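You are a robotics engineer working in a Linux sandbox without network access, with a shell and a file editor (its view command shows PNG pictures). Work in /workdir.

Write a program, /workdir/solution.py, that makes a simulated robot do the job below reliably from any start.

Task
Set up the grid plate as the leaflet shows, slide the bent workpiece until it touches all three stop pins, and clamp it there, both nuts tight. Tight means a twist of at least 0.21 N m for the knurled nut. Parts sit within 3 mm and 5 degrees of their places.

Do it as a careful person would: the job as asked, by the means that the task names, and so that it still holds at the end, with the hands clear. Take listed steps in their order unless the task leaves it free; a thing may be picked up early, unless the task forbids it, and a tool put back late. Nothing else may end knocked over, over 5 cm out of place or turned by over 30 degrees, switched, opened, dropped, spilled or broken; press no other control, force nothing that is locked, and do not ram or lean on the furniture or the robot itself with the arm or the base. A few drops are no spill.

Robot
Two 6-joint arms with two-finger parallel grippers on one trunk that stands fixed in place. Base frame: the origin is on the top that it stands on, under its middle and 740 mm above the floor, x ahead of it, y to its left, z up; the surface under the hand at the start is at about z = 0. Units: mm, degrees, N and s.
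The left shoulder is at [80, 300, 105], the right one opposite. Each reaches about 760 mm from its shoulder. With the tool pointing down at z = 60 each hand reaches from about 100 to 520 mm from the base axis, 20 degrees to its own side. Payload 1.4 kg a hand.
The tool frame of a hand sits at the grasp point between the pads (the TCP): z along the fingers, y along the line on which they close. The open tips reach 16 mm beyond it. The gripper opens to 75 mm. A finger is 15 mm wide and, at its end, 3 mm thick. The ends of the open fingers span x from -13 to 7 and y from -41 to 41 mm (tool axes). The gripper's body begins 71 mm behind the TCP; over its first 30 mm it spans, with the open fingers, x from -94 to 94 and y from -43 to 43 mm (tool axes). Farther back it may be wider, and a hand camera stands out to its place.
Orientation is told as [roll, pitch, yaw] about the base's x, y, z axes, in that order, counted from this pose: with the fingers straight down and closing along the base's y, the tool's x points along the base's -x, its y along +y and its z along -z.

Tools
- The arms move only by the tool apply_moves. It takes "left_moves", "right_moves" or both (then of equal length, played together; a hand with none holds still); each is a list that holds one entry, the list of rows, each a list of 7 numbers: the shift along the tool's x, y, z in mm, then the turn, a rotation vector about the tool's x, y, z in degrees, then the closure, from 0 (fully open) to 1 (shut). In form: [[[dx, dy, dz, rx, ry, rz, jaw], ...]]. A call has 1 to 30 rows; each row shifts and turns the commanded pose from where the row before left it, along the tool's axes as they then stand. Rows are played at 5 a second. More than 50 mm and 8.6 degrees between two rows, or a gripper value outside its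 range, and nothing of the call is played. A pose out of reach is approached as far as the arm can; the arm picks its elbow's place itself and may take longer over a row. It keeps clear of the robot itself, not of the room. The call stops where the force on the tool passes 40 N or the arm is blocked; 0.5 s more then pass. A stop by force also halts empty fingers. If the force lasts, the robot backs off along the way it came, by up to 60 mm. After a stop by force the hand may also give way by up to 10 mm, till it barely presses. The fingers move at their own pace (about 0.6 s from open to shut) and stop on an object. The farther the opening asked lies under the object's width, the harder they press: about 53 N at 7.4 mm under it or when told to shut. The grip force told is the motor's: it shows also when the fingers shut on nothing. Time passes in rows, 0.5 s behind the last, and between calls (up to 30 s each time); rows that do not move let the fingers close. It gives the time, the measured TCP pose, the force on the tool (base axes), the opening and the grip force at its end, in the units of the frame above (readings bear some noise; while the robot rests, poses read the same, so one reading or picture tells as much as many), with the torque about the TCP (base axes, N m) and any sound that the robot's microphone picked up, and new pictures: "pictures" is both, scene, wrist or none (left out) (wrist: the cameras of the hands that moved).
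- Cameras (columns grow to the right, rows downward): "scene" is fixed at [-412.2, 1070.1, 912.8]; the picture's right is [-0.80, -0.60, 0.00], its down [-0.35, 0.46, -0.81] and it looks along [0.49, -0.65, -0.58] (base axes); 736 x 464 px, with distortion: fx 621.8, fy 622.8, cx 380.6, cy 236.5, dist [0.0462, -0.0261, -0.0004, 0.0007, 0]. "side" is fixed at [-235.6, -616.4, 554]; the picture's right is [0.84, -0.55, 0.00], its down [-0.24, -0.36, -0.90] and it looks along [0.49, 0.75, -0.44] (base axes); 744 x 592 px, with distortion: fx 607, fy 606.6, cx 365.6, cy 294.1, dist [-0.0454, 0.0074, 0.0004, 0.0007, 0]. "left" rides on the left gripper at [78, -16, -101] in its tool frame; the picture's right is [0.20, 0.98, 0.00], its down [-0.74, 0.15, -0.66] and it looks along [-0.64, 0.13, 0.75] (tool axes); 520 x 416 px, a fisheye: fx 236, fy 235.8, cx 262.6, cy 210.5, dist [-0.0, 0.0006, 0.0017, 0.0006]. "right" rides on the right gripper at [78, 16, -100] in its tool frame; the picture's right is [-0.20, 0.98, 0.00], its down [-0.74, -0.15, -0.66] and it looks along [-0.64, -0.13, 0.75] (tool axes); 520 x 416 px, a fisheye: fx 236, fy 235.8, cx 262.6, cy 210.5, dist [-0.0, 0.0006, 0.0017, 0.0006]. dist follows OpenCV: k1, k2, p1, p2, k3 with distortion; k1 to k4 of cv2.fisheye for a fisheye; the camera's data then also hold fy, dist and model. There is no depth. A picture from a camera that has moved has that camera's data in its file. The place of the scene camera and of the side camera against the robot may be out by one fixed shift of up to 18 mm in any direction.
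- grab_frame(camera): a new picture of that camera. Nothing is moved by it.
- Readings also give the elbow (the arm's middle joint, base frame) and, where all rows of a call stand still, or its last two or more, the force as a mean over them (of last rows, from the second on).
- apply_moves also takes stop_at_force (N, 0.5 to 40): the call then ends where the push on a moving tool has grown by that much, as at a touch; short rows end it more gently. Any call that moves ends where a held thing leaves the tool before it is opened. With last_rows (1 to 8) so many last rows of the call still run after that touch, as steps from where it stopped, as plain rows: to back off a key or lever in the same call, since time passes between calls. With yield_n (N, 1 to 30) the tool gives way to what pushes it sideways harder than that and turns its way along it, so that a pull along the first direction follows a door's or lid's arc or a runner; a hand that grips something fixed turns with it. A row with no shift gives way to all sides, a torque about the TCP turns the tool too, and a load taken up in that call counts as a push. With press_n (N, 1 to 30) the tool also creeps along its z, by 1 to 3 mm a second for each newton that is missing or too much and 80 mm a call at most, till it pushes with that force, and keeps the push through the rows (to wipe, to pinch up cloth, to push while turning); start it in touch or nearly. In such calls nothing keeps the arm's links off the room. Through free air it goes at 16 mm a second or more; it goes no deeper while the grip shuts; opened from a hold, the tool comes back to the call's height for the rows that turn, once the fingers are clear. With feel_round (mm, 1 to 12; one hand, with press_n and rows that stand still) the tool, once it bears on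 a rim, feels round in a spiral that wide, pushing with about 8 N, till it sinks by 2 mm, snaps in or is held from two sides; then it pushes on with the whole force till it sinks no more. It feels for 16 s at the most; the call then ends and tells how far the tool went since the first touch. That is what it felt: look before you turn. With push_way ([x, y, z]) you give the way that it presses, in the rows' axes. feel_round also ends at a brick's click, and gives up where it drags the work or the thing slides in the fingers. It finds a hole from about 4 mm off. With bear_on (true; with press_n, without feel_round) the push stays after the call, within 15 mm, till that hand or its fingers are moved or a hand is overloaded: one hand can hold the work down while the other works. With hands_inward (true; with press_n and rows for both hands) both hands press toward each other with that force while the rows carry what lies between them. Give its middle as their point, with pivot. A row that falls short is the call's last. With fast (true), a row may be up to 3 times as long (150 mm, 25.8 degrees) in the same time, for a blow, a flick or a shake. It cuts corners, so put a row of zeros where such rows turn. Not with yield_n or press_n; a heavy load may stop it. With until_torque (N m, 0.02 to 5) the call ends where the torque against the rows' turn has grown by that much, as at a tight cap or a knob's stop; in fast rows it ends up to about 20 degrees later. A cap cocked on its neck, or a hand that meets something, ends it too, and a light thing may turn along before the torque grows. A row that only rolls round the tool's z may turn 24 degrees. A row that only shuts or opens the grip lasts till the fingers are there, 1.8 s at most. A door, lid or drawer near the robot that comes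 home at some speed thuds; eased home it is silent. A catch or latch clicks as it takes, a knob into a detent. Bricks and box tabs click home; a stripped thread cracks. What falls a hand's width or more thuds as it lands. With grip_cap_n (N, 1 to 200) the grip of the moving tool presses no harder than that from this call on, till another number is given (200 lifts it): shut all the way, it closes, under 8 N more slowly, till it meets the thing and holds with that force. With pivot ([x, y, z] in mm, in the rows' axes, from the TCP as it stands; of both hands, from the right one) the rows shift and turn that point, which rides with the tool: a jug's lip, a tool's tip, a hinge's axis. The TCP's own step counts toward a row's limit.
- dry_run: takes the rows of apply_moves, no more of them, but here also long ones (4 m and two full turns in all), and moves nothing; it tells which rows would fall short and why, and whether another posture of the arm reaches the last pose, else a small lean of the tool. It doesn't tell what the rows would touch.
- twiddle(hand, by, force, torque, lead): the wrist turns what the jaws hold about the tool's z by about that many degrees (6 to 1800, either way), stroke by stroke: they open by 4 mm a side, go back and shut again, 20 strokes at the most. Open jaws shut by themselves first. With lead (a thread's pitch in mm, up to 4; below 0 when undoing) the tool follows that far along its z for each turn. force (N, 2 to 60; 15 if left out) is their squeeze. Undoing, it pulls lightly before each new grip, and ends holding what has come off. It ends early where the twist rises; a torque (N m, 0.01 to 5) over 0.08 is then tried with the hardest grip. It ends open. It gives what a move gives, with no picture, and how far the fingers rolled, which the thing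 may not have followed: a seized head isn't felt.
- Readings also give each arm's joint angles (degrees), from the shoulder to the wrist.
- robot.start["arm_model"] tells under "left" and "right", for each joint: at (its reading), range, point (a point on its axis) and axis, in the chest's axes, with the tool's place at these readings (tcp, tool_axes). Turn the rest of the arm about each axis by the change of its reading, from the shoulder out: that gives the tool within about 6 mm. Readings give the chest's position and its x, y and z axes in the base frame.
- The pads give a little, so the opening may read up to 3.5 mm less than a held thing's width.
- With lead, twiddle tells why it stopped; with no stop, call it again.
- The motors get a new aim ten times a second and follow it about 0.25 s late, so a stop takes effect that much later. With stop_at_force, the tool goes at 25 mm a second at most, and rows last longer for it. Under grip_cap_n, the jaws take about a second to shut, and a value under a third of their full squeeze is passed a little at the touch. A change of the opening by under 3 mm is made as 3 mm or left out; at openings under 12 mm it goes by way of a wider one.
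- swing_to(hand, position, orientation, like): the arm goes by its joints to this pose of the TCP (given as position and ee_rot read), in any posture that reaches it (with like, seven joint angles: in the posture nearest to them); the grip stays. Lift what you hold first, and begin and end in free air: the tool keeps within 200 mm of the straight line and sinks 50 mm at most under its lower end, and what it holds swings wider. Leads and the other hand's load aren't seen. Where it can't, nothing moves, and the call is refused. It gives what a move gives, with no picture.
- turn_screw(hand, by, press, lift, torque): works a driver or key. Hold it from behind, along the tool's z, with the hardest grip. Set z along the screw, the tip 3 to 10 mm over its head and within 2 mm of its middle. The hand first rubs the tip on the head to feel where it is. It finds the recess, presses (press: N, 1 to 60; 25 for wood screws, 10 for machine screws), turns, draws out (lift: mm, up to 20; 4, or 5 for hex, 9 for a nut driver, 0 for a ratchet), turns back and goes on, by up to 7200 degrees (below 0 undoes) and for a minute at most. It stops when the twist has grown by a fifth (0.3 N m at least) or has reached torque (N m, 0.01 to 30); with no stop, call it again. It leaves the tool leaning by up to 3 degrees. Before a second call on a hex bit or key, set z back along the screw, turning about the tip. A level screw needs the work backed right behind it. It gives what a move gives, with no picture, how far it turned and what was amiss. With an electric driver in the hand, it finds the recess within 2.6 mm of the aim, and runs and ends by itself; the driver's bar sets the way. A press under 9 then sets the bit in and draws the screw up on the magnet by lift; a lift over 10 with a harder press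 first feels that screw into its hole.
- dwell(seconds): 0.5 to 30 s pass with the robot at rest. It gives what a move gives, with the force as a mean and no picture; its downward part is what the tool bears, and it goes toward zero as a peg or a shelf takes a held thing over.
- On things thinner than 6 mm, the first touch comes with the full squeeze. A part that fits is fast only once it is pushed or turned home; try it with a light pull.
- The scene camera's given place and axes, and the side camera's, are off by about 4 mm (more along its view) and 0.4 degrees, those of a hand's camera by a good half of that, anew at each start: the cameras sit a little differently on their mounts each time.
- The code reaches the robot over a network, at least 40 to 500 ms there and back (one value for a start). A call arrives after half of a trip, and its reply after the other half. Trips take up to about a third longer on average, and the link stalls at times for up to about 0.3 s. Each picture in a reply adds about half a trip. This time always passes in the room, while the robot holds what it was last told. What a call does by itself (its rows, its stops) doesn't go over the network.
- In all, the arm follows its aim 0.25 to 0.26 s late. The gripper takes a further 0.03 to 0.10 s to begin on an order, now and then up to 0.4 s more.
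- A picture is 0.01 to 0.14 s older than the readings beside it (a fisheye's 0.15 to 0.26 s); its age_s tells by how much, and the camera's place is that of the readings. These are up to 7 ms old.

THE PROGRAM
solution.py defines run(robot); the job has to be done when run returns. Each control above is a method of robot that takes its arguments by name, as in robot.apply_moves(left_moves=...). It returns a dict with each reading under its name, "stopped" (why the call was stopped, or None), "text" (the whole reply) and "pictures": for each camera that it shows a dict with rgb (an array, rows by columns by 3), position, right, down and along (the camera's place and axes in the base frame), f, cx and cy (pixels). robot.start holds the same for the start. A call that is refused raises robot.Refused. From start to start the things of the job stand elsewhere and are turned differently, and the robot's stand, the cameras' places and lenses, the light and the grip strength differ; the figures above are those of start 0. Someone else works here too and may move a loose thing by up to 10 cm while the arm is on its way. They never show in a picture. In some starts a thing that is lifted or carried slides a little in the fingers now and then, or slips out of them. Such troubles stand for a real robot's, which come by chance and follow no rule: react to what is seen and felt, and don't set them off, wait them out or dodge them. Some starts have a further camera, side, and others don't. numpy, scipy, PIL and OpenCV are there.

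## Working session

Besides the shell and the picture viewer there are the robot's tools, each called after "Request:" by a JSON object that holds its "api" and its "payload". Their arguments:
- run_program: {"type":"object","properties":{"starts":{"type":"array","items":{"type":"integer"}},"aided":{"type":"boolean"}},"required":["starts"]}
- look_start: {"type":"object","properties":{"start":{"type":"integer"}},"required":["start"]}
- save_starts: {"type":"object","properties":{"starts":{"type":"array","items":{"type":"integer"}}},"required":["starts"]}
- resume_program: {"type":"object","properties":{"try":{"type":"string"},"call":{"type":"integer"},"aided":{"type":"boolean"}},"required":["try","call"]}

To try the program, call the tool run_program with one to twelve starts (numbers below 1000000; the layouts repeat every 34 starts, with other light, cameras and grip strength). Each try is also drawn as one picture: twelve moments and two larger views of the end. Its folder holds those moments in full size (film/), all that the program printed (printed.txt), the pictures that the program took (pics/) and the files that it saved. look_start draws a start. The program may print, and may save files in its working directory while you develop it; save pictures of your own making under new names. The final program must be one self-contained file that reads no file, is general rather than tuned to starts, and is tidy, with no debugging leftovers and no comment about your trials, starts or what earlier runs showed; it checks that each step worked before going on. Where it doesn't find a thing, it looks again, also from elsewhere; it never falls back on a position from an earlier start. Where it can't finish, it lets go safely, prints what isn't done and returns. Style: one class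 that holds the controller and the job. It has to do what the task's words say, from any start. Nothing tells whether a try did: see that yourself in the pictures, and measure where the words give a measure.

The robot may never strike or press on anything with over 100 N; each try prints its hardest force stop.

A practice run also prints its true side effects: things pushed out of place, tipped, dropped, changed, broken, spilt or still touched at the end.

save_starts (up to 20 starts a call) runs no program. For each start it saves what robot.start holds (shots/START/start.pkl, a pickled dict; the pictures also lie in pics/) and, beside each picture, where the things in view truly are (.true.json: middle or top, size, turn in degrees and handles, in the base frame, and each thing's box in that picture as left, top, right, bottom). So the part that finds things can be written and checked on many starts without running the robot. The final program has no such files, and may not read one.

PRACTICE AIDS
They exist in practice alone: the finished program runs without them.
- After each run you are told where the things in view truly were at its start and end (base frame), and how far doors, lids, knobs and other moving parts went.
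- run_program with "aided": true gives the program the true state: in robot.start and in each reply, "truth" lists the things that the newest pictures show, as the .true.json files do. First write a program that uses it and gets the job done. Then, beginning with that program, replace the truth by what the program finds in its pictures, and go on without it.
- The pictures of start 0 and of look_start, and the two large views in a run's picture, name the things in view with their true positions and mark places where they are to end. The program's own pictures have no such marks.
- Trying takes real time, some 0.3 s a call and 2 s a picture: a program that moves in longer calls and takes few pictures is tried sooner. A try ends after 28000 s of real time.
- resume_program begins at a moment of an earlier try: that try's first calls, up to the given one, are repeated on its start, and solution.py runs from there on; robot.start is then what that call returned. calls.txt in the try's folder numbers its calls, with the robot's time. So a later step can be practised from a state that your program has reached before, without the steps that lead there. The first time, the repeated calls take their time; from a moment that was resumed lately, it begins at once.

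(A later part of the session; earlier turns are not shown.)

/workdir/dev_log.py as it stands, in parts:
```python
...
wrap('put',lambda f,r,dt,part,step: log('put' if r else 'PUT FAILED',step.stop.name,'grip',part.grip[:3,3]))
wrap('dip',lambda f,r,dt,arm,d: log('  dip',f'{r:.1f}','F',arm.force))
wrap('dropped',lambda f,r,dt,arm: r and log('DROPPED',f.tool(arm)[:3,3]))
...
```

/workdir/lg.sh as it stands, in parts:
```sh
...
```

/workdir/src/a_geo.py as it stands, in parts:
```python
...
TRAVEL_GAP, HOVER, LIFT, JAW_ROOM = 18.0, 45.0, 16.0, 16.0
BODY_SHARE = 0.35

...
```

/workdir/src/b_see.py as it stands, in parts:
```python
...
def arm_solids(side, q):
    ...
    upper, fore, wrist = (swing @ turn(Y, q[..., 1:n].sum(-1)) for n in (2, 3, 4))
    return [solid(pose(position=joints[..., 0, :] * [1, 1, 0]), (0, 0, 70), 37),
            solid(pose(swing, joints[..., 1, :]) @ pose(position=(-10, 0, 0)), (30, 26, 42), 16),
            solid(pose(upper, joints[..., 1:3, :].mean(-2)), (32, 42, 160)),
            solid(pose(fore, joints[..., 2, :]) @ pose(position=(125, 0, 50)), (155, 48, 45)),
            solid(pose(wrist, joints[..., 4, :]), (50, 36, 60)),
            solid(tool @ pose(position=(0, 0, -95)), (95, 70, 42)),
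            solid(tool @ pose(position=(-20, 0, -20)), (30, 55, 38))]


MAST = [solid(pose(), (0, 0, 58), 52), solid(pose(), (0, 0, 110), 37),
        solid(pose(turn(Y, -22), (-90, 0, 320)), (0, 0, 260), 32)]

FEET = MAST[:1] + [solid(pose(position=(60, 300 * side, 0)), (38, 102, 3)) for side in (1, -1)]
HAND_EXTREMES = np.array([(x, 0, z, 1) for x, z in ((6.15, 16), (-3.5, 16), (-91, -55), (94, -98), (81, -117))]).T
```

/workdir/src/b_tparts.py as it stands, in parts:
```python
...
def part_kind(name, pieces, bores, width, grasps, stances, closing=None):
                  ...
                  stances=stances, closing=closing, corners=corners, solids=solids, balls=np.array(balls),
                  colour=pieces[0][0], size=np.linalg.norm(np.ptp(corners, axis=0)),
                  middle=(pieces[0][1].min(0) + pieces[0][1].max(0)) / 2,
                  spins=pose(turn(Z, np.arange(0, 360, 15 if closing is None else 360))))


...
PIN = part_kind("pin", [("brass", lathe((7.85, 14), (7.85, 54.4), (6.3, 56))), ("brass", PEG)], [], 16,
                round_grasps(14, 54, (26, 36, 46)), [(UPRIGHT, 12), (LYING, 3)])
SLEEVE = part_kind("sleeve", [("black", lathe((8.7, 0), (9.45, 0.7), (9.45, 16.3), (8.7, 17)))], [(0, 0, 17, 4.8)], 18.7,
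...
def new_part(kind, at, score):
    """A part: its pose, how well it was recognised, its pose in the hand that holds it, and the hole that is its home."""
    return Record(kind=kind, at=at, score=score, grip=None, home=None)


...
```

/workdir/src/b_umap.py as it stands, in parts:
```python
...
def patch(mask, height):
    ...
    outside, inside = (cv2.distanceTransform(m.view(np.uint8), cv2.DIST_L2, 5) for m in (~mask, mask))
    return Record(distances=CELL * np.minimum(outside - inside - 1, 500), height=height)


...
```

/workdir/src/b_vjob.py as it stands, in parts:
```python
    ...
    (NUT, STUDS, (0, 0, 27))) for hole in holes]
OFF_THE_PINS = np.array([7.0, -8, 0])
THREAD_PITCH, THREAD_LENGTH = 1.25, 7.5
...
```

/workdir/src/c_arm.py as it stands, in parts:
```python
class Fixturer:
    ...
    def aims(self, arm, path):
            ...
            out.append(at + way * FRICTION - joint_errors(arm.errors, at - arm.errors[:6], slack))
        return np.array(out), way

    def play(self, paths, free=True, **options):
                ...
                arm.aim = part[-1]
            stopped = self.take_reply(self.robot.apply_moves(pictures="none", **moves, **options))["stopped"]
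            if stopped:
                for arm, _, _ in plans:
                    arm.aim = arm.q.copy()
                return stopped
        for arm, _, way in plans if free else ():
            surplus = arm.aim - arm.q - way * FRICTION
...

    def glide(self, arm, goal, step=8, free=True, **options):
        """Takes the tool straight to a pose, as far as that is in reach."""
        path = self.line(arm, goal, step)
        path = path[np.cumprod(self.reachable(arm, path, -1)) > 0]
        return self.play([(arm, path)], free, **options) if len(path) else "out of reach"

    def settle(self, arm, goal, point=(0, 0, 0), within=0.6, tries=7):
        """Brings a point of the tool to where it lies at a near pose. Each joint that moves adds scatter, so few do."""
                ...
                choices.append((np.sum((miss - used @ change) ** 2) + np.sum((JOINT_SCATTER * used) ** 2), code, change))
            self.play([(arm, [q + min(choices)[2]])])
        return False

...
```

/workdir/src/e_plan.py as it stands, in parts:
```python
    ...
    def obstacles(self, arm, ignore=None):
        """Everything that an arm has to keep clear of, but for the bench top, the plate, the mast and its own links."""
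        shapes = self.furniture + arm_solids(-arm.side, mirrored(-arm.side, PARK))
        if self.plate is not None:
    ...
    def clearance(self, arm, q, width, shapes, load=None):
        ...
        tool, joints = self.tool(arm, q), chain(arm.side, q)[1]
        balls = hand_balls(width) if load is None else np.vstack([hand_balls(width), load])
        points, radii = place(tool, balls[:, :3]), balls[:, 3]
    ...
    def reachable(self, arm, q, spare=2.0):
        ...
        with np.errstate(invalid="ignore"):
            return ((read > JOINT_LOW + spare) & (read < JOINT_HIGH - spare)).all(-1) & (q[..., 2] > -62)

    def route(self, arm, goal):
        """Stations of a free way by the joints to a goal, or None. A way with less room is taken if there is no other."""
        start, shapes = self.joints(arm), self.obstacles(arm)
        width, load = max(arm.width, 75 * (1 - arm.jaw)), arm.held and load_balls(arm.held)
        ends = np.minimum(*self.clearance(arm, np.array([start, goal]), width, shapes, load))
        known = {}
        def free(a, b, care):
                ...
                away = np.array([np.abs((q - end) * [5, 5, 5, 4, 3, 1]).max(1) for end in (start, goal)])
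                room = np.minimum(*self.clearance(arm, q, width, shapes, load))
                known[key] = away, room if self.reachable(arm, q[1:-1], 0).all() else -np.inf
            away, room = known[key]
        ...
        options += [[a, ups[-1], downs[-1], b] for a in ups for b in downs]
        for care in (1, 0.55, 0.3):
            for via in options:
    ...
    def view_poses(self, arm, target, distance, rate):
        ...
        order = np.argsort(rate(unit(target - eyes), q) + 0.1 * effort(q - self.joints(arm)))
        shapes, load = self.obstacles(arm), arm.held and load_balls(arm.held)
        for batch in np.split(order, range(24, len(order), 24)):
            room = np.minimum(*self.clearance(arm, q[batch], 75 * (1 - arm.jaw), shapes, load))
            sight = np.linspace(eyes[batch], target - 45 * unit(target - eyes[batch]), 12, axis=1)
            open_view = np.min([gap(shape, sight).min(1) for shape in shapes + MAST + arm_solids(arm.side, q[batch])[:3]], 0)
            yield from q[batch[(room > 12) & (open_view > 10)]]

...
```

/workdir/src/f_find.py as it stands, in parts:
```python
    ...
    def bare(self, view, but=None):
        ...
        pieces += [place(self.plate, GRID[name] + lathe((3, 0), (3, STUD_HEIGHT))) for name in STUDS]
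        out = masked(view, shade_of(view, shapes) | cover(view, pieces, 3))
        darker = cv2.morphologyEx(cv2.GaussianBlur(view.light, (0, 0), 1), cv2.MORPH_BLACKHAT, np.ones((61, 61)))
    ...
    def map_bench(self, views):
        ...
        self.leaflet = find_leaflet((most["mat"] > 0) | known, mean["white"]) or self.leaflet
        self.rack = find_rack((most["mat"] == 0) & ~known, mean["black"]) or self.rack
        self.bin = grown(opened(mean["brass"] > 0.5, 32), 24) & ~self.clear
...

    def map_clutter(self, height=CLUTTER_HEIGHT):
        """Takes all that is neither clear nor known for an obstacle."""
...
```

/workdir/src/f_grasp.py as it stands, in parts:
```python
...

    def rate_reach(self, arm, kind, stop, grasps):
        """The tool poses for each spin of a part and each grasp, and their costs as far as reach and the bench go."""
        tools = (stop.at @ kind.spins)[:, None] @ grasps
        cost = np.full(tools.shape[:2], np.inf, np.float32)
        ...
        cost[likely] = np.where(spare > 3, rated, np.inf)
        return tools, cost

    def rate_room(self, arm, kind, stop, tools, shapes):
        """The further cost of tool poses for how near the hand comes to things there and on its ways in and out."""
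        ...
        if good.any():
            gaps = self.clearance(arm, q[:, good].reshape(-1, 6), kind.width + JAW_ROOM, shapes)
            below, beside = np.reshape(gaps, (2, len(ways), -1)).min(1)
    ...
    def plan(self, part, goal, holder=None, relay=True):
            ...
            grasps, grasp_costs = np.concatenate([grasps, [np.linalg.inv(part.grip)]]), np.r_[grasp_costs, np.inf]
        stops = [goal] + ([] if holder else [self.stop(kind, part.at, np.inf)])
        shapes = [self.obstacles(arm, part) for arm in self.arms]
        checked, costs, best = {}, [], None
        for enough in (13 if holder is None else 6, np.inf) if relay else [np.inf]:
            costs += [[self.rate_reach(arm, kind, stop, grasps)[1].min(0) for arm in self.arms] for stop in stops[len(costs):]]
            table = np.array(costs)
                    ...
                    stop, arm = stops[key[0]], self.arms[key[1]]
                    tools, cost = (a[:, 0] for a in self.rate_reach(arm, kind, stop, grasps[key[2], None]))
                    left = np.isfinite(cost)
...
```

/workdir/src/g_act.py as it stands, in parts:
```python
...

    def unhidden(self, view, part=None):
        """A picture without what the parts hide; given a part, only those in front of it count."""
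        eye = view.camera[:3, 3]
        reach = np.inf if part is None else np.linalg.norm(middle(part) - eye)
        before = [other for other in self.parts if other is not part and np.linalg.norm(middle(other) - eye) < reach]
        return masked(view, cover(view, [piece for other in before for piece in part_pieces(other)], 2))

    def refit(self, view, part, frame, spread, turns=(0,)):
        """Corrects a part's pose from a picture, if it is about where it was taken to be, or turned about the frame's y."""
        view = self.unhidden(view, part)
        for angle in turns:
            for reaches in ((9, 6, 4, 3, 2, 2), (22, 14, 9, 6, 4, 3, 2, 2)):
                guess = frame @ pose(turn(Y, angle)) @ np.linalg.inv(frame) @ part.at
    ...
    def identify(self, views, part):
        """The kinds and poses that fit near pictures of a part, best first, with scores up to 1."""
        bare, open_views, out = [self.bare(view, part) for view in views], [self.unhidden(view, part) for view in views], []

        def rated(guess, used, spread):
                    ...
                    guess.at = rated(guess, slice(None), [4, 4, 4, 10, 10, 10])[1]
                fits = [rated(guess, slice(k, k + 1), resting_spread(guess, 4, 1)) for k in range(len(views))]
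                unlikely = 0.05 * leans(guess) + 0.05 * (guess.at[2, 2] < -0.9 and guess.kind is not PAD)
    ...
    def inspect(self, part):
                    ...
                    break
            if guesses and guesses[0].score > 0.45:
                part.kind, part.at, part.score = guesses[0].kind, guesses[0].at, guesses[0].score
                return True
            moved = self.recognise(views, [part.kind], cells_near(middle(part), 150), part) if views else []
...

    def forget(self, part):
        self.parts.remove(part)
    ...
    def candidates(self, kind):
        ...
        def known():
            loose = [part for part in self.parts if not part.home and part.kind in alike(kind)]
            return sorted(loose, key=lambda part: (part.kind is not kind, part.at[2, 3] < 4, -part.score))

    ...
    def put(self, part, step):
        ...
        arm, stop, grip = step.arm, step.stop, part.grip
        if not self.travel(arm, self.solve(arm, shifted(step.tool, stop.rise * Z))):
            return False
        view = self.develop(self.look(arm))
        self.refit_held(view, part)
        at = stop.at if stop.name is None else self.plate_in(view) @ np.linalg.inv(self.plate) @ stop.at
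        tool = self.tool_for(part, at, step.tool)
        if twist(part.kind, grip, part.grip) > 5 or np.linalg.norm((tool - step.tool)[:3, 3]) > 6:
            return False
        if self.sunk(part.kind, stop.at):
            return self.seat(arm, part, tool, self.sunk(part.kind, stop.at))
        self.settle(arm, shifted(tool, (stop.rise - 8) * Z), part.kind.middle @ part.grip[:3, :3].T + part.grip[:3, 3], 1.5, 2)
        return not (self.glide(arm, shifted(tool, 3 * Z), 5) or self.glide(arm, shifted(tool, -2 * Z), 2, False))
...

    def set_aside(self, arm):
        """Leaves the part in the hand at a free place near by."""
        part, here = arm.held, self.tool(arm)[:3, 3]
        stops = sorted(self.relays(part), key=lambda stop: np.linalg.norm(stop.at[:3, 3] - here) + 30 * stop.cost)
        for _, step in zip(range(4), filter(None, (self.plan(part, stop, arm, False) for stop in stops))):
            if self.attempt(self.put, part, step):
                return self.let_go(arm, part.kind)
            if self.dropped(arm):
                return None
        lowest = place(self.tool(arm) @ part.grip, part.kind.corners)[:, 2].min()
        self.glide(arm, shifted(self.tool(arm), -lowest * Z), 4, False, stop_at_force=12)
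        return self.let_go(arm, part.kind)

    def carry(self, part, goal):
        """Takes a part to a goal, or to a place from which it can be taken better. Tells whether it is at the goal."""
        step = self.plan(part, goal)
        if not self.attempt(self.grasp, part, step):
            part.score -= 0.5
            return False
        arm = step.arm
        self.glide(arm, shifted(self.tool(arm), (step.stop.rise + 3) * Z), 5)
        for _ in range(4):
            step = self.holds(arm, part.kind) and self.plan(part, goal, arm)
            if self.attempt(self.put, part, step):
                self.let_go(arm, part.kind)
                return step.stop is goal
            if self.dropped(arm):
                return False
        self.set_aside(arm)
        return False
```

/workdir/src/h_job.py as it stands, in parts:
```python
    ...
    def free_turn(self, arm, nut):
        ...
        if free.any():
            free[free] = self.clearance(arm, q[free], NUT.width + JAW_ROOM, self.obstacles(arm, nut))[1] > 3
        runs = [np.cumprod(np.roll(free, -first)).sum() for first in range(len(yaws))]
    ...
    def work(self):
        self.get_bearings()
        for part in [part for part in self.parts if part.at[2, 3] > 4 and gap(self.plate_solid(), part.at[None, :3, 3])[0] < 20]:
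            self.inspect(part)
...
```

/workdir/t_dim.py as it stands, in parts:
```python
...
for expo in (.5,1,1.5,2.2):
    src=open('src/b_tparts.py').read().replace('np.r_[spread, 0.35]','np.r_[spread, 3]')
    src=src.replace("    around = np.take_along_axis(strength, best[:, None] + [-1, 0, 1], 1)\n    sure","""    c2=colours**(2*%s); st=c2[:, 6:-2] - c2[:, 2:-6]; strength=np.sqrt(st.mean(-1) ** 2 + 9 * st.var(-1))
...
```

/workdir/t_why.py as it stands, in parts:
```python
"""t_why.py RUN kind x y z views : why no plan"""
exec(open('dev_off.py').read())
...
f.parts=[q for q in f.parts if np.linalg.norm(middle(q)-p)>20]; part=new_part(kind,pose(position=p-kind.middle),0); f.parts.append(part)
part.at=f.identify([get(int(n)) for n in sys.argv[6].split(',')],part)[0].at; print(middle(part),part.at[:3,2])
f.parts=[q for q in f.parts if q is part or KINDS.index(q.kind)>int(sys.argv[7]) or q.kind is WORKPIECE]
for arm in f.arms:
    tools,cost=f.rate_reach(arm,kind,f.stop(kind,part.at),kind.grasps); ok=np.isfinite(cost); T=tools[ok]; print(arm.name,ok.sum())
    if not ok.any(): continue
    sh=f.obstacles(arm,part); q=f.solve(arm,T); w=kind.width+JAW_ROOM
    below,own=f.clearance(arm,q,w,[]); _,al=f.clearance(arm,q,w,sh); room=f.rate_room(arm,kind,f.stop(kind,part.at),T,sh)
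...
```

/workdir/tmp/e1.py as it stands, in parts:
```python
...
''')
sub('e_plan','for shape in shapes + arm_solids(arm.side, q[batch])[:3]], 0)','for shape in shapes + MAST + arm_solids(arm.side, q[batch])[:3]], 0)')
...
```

View /workdir/tmp/a.png

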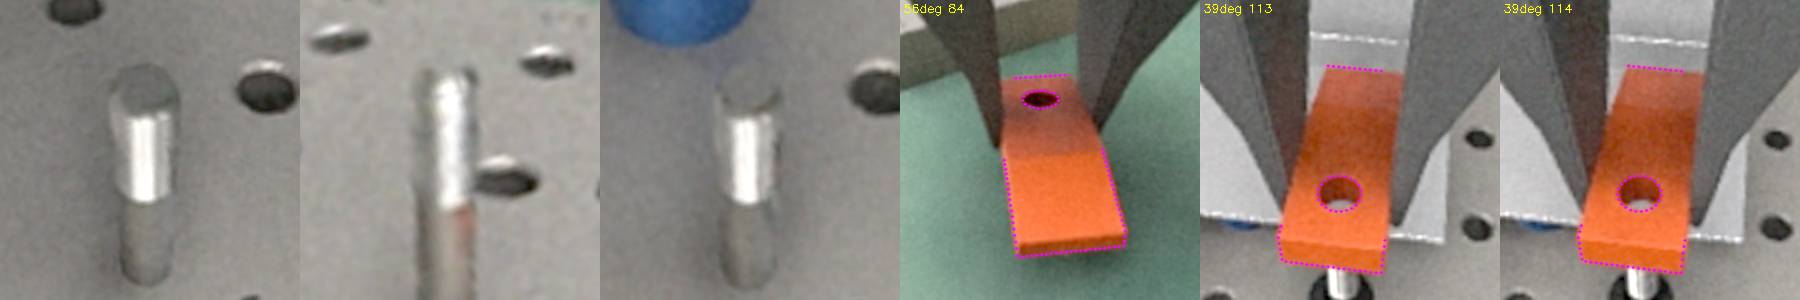

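```bash
cd /workdir
cat > tmp/e2.py <<'E'
from dev_edit import *
method('b_see','solid','''
def solid(at, half, radius=0.0, share=1.0):
    """An upright prism in its own frame: a box, with its upright edges grown by a radius, so also a cylinder.
    Gaps to it count by a share."""
    return Record(at=at, half=np.asarray(half, float), radius=radius, share=share)
''')
method('b_see','shade_of','''
def shade_of(view, shapes, within=np.inf):
    """The mask of the pixels that look at solids within a distance."""
    height, width = view.rgb.shape[:2]
    ways = rays(view, np.stack(np.meshgrid(np.arange(2, width, 4), np.arange(2, height, 4)), -1))
    hit = np.zeros(ways.shape[:2], bool)
    for shape in shapes:
        eye, half = (view.camera[:3, 3] - shape.at[:3, 3]) @ shape.at[:3, :3], shape.half + shape.radius * (X + Y)
        ends = np.array([-half - eye, half - eye])[:, None, None] / (ways @ shape.at[:3, :3] + 1e-9)
        enter, leave = ends.min(0).max(-1), ends.max(0).min(-1)
        hit |= (enter > 0) & (enter < np.minimum(leave, within))
    return cv2.resize(hit.view(np.uint8), (width, height), interpolation=cv2.INTER_NEAREST) > 0
''')
method('b_see','hand_balls','''
def hand_balls(width, narrowest):
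    """Balls (x, y, z, radius) in the tool's frame that stand for the hand in collision checks, between two openings."""
    balls, half = [], max(50, width / 2 + 38)
    for depth in (0, 7, 14, 22, 31, 42, 55, 68):
        front, back, thick = finger_slice(depth)
        count = int((front - back) / 11) + 2
        for x, out in zip(np.linspace(front, back, count), np.linspace(thick, max(3, thick / 2), count)):
            balls += [(x, sign * y, 16 - depth, 0.05 * depth) for sign in (1, -1) for y in {narrowest / 2, width / 2, width / 2 + out}]
    balls += [(x, y, -62 - (x + 85) / 7, 9) for x in np.linspace(-85, -4, 6) for y in np.linspace(-41, 41, 6)]
    balls += [(x, y, -78, 15) for x in (-66, -44, -22) for y in (15 - half, half - 15)]
    balls += [(x, y, -104, 13) for x in (30, 56, 81) for y in (-24, 0, 24)]
    balls += [(-44, 0, z, 36) for z in (-110, -140, -170)]
    return np.array(balls)
''')
sub('b_see','''    return [solid(pose(position=joints[..., 0, :] * [1, 1, 0]), (0, 0, 70), 37),
            solid(pose(swing, joints[..., 1, :]) @ pose(position=(-10, 0, 0)), (30, 26, 42), 16),
            solid(pose(upper, joints[..., 1:3, :].mean(-2)), (32, 42, 160)),
            solid(pose(fore, joints[..., 2, :]) @ pose(position=(125, 0, 50)), (155, 48, 45)),
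            solid(pose(wrist, joints[..., 4, :]), (50, 36, 60)),
            solid(tool @ pose(position=(0, 0, -95)), (95, 70, 42)),
            solid(tool @ pose(position=(-20, 0, -20)), (30, 55, 38))]


MAST = [solid(pose(), (0, 0, 58), 52), solid(pose(), (0, 0, 110), 37),
        solid(pose(turn(Y, -22), (-90, 0, 320)), (0, 0, 260), 32)]

''','''    return [solid(at, half, radius, BODY_SHARE) for at, half, radius in (
        (pose(position=joints[..., 0, :] * [1, 1, 0]), (0, 0, 70), 37),
        (pose(swing, joints[..., 1, :]) @ pose(position=(-10, 0, 0)), (30, 26, 42), 16),
        (pose(upper, joints[..., 1:3, :].mean(-2)), (32, 42, 160), 0),
        (pose(fore, joints[..., 2, :]) @ pose(position=(125, 0, 50)), (155, 48, 45), 0),
        (pose(wrist, joints[..., 4, :]), (50, 36, 60), 0),
        (tool @ pose(position=(0, 0, -95)), (95, 70, 42), 0),
        (tool @ pose(position=(-20, 0, -20)), (30, 55, 38), 0))]


MAST = [solid(at, height * Z, radius, BODY_SHARE) for at, height, radius in (
    (pose(), 58, 52), (pose(), 110, 37), (pose(turn(Y, -22), (-90, 0, 320)), 260, 32))]
''')
sub('b_umap','height=height)','height=height, share=1.0)')
sub('a_geo','BODY_SHARE = 0.35','# The robot keeps a margin from its own body, so gaps to that count for less.\nBODY_SHARE = 0.35')
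sub('e_plan','''the plate, the mast and its own links."""
        shapes = self.furniture''','''the plate and its own links."""
        shapes = MAST + self.furniture''')
sub('e_plan','shapes + MAST + arm_solids','shapes + arm_solids')
method('e_plan','clearance','''
    def clearance(self, arm, q, balls, shapes):
        """For each row of joint angles, the gap to the bench top or the plate, and that to all else."""
        tool, joints = self.tool(arm, q), chain(arm.side, q)[1]
        points, radii = place(tool, balls[:, :3]), balls[:, 3]
        links = [joints[:, 2] + (joints[:, 3] - joints[:, 2]) * share for share in (0, 0.25, 0.5, 0.75, 1)]
        links += [joints[:, 1] + (joints[:, 2] - joints[:, 1]) * share for share in (0.5, 0.75)] + [joints[:, 4]]
        links, thick = np.stack(links, 1), np.array([55, 55, 52, 48, 42, 48, 48, 45])
        below = np.minimum((points[..., 2] - radii).min(1), (links[..., 2] - thick).min(1))
        if self.plate is not None:
            below = np.minimum(below, (gap(self.plate_solid(), points) - radii).min(1))
        beside = np.min([link.share * (gap(link, points) - radii).min(1) for link in arm_solids(arm.side, q)[:3]], 0)
        centre = place(tool, np.array([[0, 0, -70.0]]))
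        span = np.linalg.norm(balls[:, :3] - [0, 0, -70], axis=1).max() + 60
        for shape in shapes:
            near = gap(shape, centre)[:, 0] < span
            beside = np.minimum(beside, shape.share * (gap(shape, links) - thick).min(1))
            if near.any():
                beside[near] = np.minimum(beside[near], shape.share * (gap(shape, points[near]) - radii).min(1))
        return below, beside

    def balls(self, arm):
        """The hand as it is, or as it will open, with what it holds."""
        hand = hand_balls(max(arm.width, 75 * (1 - arm.jaw)), arm.width)
        return np.vstack([hand, load_balls(arm.held)]) if arm.held else hand
''')
sub('e_plan','''        start, shapes = self.joints(arm), self.obstacles(arm)
        width, load = max(arm.width, 75 * (1 - arm.jaw)), arm.held and load_balls(arm.held)
        ends = np.minimum(*self.clearance(arm, np.array([start, goal]), width, shapes, load))''','''        start, balls, shapes = self.joints(arm), self.balls(arm), self.obstacles(arm)
        ends = np.minimum(*self.clearance(arm, np.array([start, goal]), balls, shapes))''')
sub('e_plan','self.clearance(arm, q, width, shapes, load))\n                known','self.clearance(arm, q, balls, shapes))\n                known')
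sub('e_plan','for care in (1, 0.55, 0.3):','for care in (1.8, 1, 0.55, 0.3)[not arm.held:]:')
sub('e_plan','shapes, load = self.obstacles(arm), arm.held and load_balls(arm.held)','balls, shapes = self.balls(arm), self.obstacles(arm)')
sub('e_plan','q[batch], 75 * (1 - arm.jaw), shapes, load))','q[batch], balls, shapes))')
sub('e_plan','(room > 12) & (open_view > 10)','(room > 10) & (open_view > 10)')
sub('f_grasp','kind.width + JAW_ROOM, shapes)','kind.hand, shapes)')
sub('h_job','NUT.width + JAW_ROOM, self.obstacles','NUT.hand, self.obstacles')
sub('b_tparts','colour=pieces[0][0], size=','hand=hand_balls(width + JAW_ROOM, width), colour=pieces[0][0], size=')
# limits and falling short
sub('c_arm','''        return np.array(out), way
''','''        return np.clip(out, JOINT_LOW - 1, JOINT_HIGH + 1), way
''')
sub('c_arm','''            stopped = self.take_reply(self.robot.apply_moves(pictures="none", **moves, **options))["stopped"]
            if stopped:
                for arm, _, _ in plans:
                    arm.aim = arm.q.copy()
                return stopped
''','''            reply = self.take_reply(self.robot.apply_moves(pictures="none", **moves, **options))
            if reply["stopped"]:
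                for arm, _, _ in plans:
                    arm.aim = arm.q.copy()
                return reply["stopped"]
            if "out of reach" in reply["text"]:
                self.short = True
                return "out of reach"
'''.replace("                self.short = True\n",""))
method('c_arm','glide','''
    def glide(self, arm, goal, step=8, free=True, **options):
        """Takes the tool straight to a pose, as far as that is in reach."""
        path = self.line(arm, goal, step)
        path = path[np.cumprod(self.reachable(arm, path, -6)) > 0]
        return self.play([(arm, path)], free, **options) if len(path) else "out of reach"
''')
sub('e_plan','& (q[..., 2] > -62)','& (q[..., 2] > min(spare, 0) - 62)')
sub('c_arm','''            self.play([(arm, [q + min(choices)[2]])])
''','''            if not self.reachable(arm, q + min(choices)[2], -1) or self.play([(arm, [q + min(choices)[2]])]):
                break
''')
# rack and occlusion
sub('f_find','find_rack((most["mat"] == 0) & ~known, mean["black"])','find_rack((most["mat"] + higher["mat"] == 0) & ~known, mean["black"])')
method('g_act','unhidden','''
    def unhidden(self, view, part=None):
        """A picture without what the parts hide. Given a part, all that stands in front of it is left out."""
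        eye = view.camera[:3, 3]
        reach = np.inf if part is None else np.linalg.norm(middle(part) - eye)
        before = [other for other in self.parts if other is not part and np.linalg.norm(middle(other) - eye) < reach]
        hidden = cover(view, [piece for other in before for piece in part_pieces(other)], 2)
        if part is not None:
            walls = [shape for shape in self.rack + [self.plate_solid()] if middle(part)[2] < shape.at[2, 3] + shape.half[2]]
            hidden |= shade_of(view, walls, reach)
        return masked(view, hidden)
''')
sub('g_act','''        bare, open_views, out = [self.bare(view, part) for view in views], [self.unhidden(view, part) for view in views], []
''','''        open_views, out = [self.unhidden(view, part) for view in views], []
        bare = [self.bare(view, part) for view in open_views]
''')
sub('g_act','resting_spread(guess, 4, 1))','resting_spread(guess, 4))')
sub('g_act','''            if guesses and guesses[0].score > 0.45:
                part.kind, part.at, part.score = guesses[0].kind, guesses[0].at, guesses[0].score
''','''            if guesses and guesses[0].score > (0.52 if part.kind.colour == "black" else 0.4):
                part.kind, part.at, part.score = guesses[0].kind, guesses[0].at, guesses[0].score
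                self.map_around(views, middle(part))
''')
sub('f_find','''    def map_clutter(self''','''    def map_around(self, views, point):
        """Clears the map round a point where near pictures show bare bench."""
        cells = cells_near(point, 130)
        seen = np.all([overhead(views, cells + level * Z, ["mat"])[1]["mat"] > 0 for level in LEVELS], 0)
        columns, rows = ((cells[seen, :2] - MAP_LOW) / CELL).round().astype(int).T
        self.clear[rows, columns] = True
        self.map_clutter()

    def map_clutter(self''')
sub('g_act','key=lambda part: (part.kind is not kind, part.at[2, 3] < 4, -part.score))','key=lambda part: (part.tries + (part.kind is not kind), not self.on_plate(part), -part.score))')
sub('g_act','''    def forget(self, part):''','''    def on_plate(self, part):
        return gap(self.plate_solid(), middle(part)[None] * (X + Y))[0] < 0

    def forget(self, part):''')
sub('h_job','[part for part in self.parts if part.at[2, 3] > 4 and gap(self.plate_solid(), part.at[None, :3, 3])[0] < 20]','list(filter(self.on_plate, self.parts))')
sub('g_act','part.score -= 0.5','part.tries += 1')
sub('b_tparts','''    """A part: its pose, how well it was recognised, its pose in the hand that holds it, and the hole that is its home."""
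    return Record(kind=kind, at=at, score=score, grip=None, home=None)''','''    """A part: its pose, how well it was recognised, its failed grasps, its pose in a hand, and its entry in the fixture."""
    return Record(kind=kind, at=at, score=score, tries=0, grip=None, home=None)''')
# skew grasps, rises
method('f_grasp','stop','''
    def stop(self, kind, at, cost=0.0, name=None, skews=(0,)):
        """A place where a part can be taken or left. It may be taken askew by some angles, as the fingers square it."""
        rise = LIFT + self.sunk(kind, at) if kind is not WORKPIECE else 32 + 28 * (at[2, 3] > PLATE_TOP)
        about = place(at, kind.anchor)
        poses = pose(position=about) @ pose(turn(Z, skews)) @ pose(position=-about) @ at
        return Record(at=at, cost=cost, name=name, rise=rise, poses=(poses[:, None] @ kind.spins).reshape(-1, 4, 4),
                      skew_costs=np.repeat((np.array(skews) / 14) ** 2, len(kind.spins)))
''')
sub('f_grasp','tools = (stop.at @ kind.spins)[:, None] @ grasps','tools = stop.poses[:, None] @ grasps')
sub('f_grasp','''        return tools, cost

    def rate_room''','''        return tools, cost + stop.skew_costs[:, None]

    def rate_room''')
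sub('f_grasp','''        stops = [goal] + ([] if holder else [self.stop(kind, part.at, np.inf)])
''','''        loose = kind is STRAP and part.at[2, 3] < 15 or kind in (PIN, SLEEVE) and abs(part.at[2, 2]) < 0.7
        stops = [goal] + ([] if holder else [self.stop(kind, part.at, np.inf, skews=(0, 15, -15, 30, -30) if loose else (0,))])
''')
sub('f_grasp','def rate_reach(self, arm, kind, stop, grasps):','def rate_reach(self, arm, stop, grasps):')
sub('f_grasp','self.rate_reach(arm, kind, stop, grasps)[1]','self.rate_reach(arm, stop, grasps)[1]')
sub('f_grasp','self.rate_reach(arm, kind, stop, grasps[key[2], None])','self.rate_reach(arm, stop, grasps[key[2], None])')
sub('b_tparts','''                  middle=(pieces''','''                  anchor=grasps[0][:, :3, 3].mean(0), middle=(pieces''')
sub('b_tparts','round_grasps(14, 54, (26, 36, 46))','round_grasps(14, 54, (20, 29, 38, 47))')
method('g_act','dip','')
method('g_act','seat','''
    def stir(self, arm, press, radius):
        """Rubs the tool round in a widening spiral, aimed some way below where it is."""
        centre, share = shifted(self.tool(arm), -press * Z), np.linspace(0, 1, 29)[1:]
        spiral = turn(Z, 1080 * share)[:, :, 0] * (radius * (0.3 + 0.7 * share))[:, None]
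        path = self.solve(arm, shifted(centre, np.vstack([spiral, 0 * Z])))
        if self.reachable(arm, path, -6).all():
            self.play([(arm, path)], False)

    def seat(self, arm, part, tool, depth):
        """Lowers a held part into its hole or over its stud. Where it bears on the rim, it is stirred, then tried to the side."""
        sight = unit((tool[:3, 3] - (tool @ arm.mount)[:3, 3]) * (X + Y))
        floor = tool[2, 3] + (THREAD_LENGTH if part.kind is NUT else 0)
        through = max(tool[2, 3] + depth - 8, floor + 1.5)
        for along, across in ((0, 0), (1.5, 0), (-1.5, 0), (0, 1.5), (0, -1.5)):
            aim = shifted(tool, along * sight + across * np.cross(Z, sight))
            self.glide(arm, shifted(aim, (depth + 5) * Z), 5)
            self.settle(arm, shifted(aim, (depth + 3) * Z), part.grip[:3, 3], 0.5, 4)
            if self.glide(arm, shifted(aim, (depth - 14) * Z), 3, False):
                break
            if self.tool(arm)[2, 3] > through:
                self.stir(arm, 6, 5)
            if not self.holds(arm, part.kind):
                return False
            if self.tool(arm)[2, 3] < through:
                self.glide(arm, shifted(self.tool(arm), (floor - 3 - self.tool(arm)[2, 3]) * Z), 3, False)
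                return True
        self.glide(arm, shifted(tool, (depth + LIFT) * Z), 5)
        return False
''')
sub('g_act','''        if not self.travel(arm, self.solve(arm, shifted(step.tool, stop.rise * Z))):
            return False
''','''        if not self.travel(arm, self.solve(arm, shifted(step.tool, stop.rise * Z))):
            self.glide(arm, shifted(self.tool(arm), 30 * Z), 5)
            return False
''')
sub('g_act','''        if twist(part.kind, grip, part.grip) > 5 or np.linalg.norm((tool - step.tool)[:3, 3]) > 6:
            return False
''','''        if twist(part.kind, grip, part.grip) > 5 or np.linalg.norm((tool - step.tool)[:3, 3]) > 6:
            return False
        if not self.reachable(arm, self.solve(arm, shifted(tool, np.outer((0, stop.rise), Z))), 0).all():
            return False
''')
method('g_act','set_aside','''
    def set_aside(self, arm):
        """Leaves the part in the hand at a free place near by; from a little above it, if the fingers are in the way."""
        part, here = arm.held, self.tool(arm)[:3, 3]
        near = sorted(self.relays(part), key=lambda stop: np.linalg.norm(stop.at[:3, 3] - here) + 30 * stop.cost)[:80]
        stops = (self.stop(part.kind, shifted(stop.at, height * Z), name=stop.name) for height in (0, 7, 18)
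                 for stop in near if not (height and stop.name))
        for _, step in zip(range(4), filter(None, (self.plan(part, stop, arm, False) for stop in stops))):
            if self.attempt(self.put, part, step):
                return self.let_go(arm, part.kind)
            if self.dropped(arm):
                return None
        self.park(arm)
        lowest = place(self.tool(arm) @ part.grip, part.kind.corners)[:, 2].min()
        self.glide(arm, shifted(self.tool(arm), -lowest * Z), 4, False, stop_at_force=12)
        return self.let_go(arm, part.kind)

    def drag(self, piece):
        """Draws the workpiece toward an arm under its shut fingertips, for when its flange is out of reach."""
        arm = min(self.arms, key=lambda arm: abs(piece.at[1, 3] - 300 * arm.side))
        shapes, balls = self.obstacles(arm, piece), hand_balls(0, 0)
        toward = heading([60, 300 * arm.side, 0] - piece.at[:3, 3])
        pulls = DRAG * turn(Z, toward + np.arange(-60, 61, 15))[:, :, 0]
        swept = place(piece.at, WORKPIECE.balls[:, :3]) + pulls[:, None, None] * np.linspace(0.3, 1, 5)[:, None, None]
        room = np.min([gap(shape, swept).min((1, 2)) for shape in shapes + [self.plate_solid()]], 0)
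        pull = pulls[(np.minimum(room, 25) + 0.3 * pulls @ pulls[4] / DRAG).argmax()]
        spots = place(piece.at, dots(np.linspace(-56, 56, 5), (-32, -5, 22)) + 2 * Z)
        leans = turn(Z, toward + np.arange(150, 211, 15))[:, None] @ turn(Y, -np.arange(0, 56, 5)) @ DOWN
        tools = pose(leans.reshape(-1, 3, 3), spots[:, None]).reshape(-1, 4, 4) @ pose(position=(-6, 0, -16))
        ways = np.array([tools, shifted(tools, 30 * Z), shifted(tools, pull)])
        q = self.solve(arm, ways)
        good = self.reachable(arm, q, 3).all(0)
        if good.any():
            good[good] = self.clearance(arm, q[0, good], balls, shapes + part_solids(piece)[1:])[1] > 6
        for tool in sorted(tools[good], key=lambda tool: tool[2, 2] - tool[:3, 3] @ pull / 400 / DRAG)[:1]:
            self.set_jaw(arm, 0, 0)
            if self.travel(arm, self.solve(arm, shifted(tool, 30 * Z))):
                self.glide(arm, shifted(tool, -16 * Z), 4, False)
                self.glide(arm, shifted(tool, pull - 16 * Z), 3, False)
                piece.at = shifted(piece.at, pull)
                self.glide(arm, shifted(self.tool(arm), 60 * Z), 6)
''')
sub('b_vjob','OFF_THE_PINS = np.array([7.0, -8, 0])','OFF_THE_PINS, DRAG = np.array([7.0, -8, 0]), 100.0')
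sub('g_act','''        if not self.attempt(self.grasp, part, step):
            part.tries''','''        if step is None and part.kind is WORKPIECE and not self.on_plate(part):
            self.drag(part)
        if not self.attempt(self.grasp, part, step):
            part.tries''')
sub('dev_log.py',"wrap('dip',lambda f,r,dt,arm,d: log('  dip',f'{r:.1f}','F',arm.force))","wrap('stir',lambda f,r,dt,arm,*a: log('  STIR',f.tool(arm)[:3,3],'F',arm.force))\nwrap('drag',lambda f,r,dt,p: log('DRAG',f.tool(f.busy)[:3,2:].T,p.at[:3,3]))")
sub('t_why.py','f.rate_reach(arm,kind,f.stop(kind,part.at),kind.grasps)','f.rate_reach(arm,f.stop(kind,part.at,skews=(0,15,-15,30,-30)),kind.grasps)')
sub('t_why.py','w=kind.width+JAW_ROOM','w=kind.hand')
sub('t_why.py','part.at=f.identify([get(int(n)) for n in sys.argv[6].split(\',\')],part)[0].at;','V=[get(int(n)) for n in sys.argv[6].split(\',\')]; part.at=f.identify(V,part)[0].at; f.map_around(V,middle(part));')
E
PYTHONPATH=. python tmp/e2.py && python build.py && python lint.py | grep -v "unused local"; python t_why.py 019_start10 pin 200 316 8 77 2 | cut -c1-150;  python t_why.py 019_start12 pin 141 205 8 55,56 2 | cut -c1-150; python t_insp.py 019_start10 pin 200 316 8 74,75 77
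```

```text
1946 lines
1946 lines; longest 147
[199.22 315.97   5.54] [-0.19  0.98  0.  ]
left 604
 z [ 0.  0. -1.] q [ 30. -26.  59. -32.   1.  71.] below 1.5 own 24.8 all 2.7 room 5.8 [(34, np.float64(2.7))]
 z [ 0.  0. -1.] q [ 28. -22.  57. -34.   1.  58.] below 1.5 own 35.3 all 8.2 room 2.2 [(34, np.float64(8.2))]
 z [ 0.  0. -1.] q [ 25. -19.  55. -35.   1.  46.] below 1.5 own 26.7 all 9.4 room 1.7 []
 z [ 0.  0. -1.] q [  -6.  -31.   62.  -29.    0. -103.] below 1.5 own 10.6 all 3.7 room 5.0 []
 z [ 0.  0. -1.] q [ 22. -21.  56. -35.   1.  49.] below 1.5 own 25.2 all 4.3 room 4.5 [(34, np.float64(4.3))]
 feasible 24 [-1.0, -1.0, -1.0, -1.0, -0.9, -1.0, -1.0, -1.0, -1.0, -0.9, -1.0, -1.0, -1.0, -1.0, -1.0, -1.0, -1.0, -1.0, -1.0, -1.0]
right 0
('left', np.float64(21.84096114013591)) 3.7237735310000026
[140.76 204.92   7.1 ] [ 0.9  -0.44  0.  ]
left 1242
 z [-0.29  0.25 -0.92] q [-46.   8.  41. -26.  -2.   4.] below 2.1 own 6.1 all 1.3 room inf [(14, np.float64(1.3))]
 z [ 0. -0. -1.] q [-36. -17.  54. -37.  -0.  40.] below 3.1 own 1.8 all 0.6 room inf []
 z [ 0. -0. -1.] q [-36. -17.  54. -37.  -0.  40.] below 1.1 own 1.6 all 0.6 room inf []
 z [ 0. -0. -1.] q [-34. -15.  53. -38.  -0.  38.] below 1.1 own 1.4 all 0.5 room inf []
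 z [ 0. -0. -1.] q [-34. -15.  53. -37.  -0.  38.] below 3.1 own 1.3 all 0.5 room inf []
 feasible 0 []
right 537
 z [-0.29  0.25 -0.92] q [ 75.  59. -50. -19.  21.  61.] below 1.1 own 171.4 all 10.8 room inf [(0, np.float64(47.6)), (1, np.float64(37.9)), (2, np.f
 z [-0.29  0.25 -0.92] q [ 76.  61. -54. -18.  21.  60.] below 1.0 own 170.3 all 7.7 room inf [(0, np.float64(45.1)), (1, np.float64(35.5)), (2, np.fl
 z [-0.29  0.25 -0.92] q [ 77.  63. -58. -16.  21.  60.] below 1.0 own 169.0 all 4.6 room inf [(0, np.float64(42.1)), (1, np.float64(31.9)), (2, np.fl
 z [-0.21  0.32 -0.92] q [ 76.  53. -38. -30.  18.  45.] below 1.1 own 183.7 all 10.1 room 1.7 [(0, np.float64(51.6)), (1, np.float64(43.2)), (2, np.f
 z [-0.21  0.32 -0.92] q [ 77.  55. -42. -28.  17.  44.] below 1.0 own 181.9 all 7.0 room 3.1 [(0, np.float64(49.8)), (1, np.float64(40.7)), (2, np.fl
 feasible 10 [-0.9, -0.9, -0.9, -0.9, -0.9, -0.9, -0.9, -0.9, -0.9, -0.9]
('right', np.float64(22.644524237147518)) 10.193703835999997
74,75 [('pin', np.float64(0.49), [199.1, 316.3, 5.6], [-0.18, 0.98, 0.0]), ('pin', np.float64(0.4), [202.0, 302.9, 4.2], [0.33, -0.95, 0.01])]
77 [('pin', np.float64(0.57), [199.2, 316.0, 5.5], [-0.19, 0.98, 0.0]), ('pin', np.float64(0.49), [209.1, 317.5, 19.1], [-0.49, 0.69, -0.54])]
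```

```bash
cd /workdir && ls && wc -l src/*.py
```

```text
build.py
dev_edit.py
dev_log.py
dev_off.py
dev_run.py
dev_util.py
exp1.py
exp2.py
exp3.py
exp4.py
exp5.py
exp6.py
exp7.py
exp8.py
exp_base.py
kin.py
lg.sh
lint.py
pics
runs
shots
show.py
solution.py
src
start0
t_body.py
t_chk.py
t_close.py
t_close2.py
t_col.py
t_dim.py
t_fing.py
t_fing2.py
t_geo.py
t_grip.py
t_holes.py
t_id.py
t_insp.py
t_lag.py
t_lag2.py
t_lay.py
t_leaf.py
t_lock.py
t_map.py
t_model.py
t_model2.py
t_model3.py
t_model4.py
t_model5.py
t_plan.py
t_pnp.py
t_prof.py
t_rob.py
t_route.py
t_self.py
t_self2.py
t_self3.py
t_self4.py
t_steps.py
t_survey.py
t_track.py
t_why.py
tmp
   181 src/a_geo.py
   225 src/b_see.py
   265 src/b_tparts.py
   136 src/b_umap.py
    11 src/b_vjob.py
   136 src/c_arm.py
   116 src/d_cal.py
   137 src/e_plan.py
   125 src/f_find.py
   112 src/f_grasp.py
   306 src/g_act.py
   192 src/h_job.py
     4 src/z_run.py
  1946 total
```

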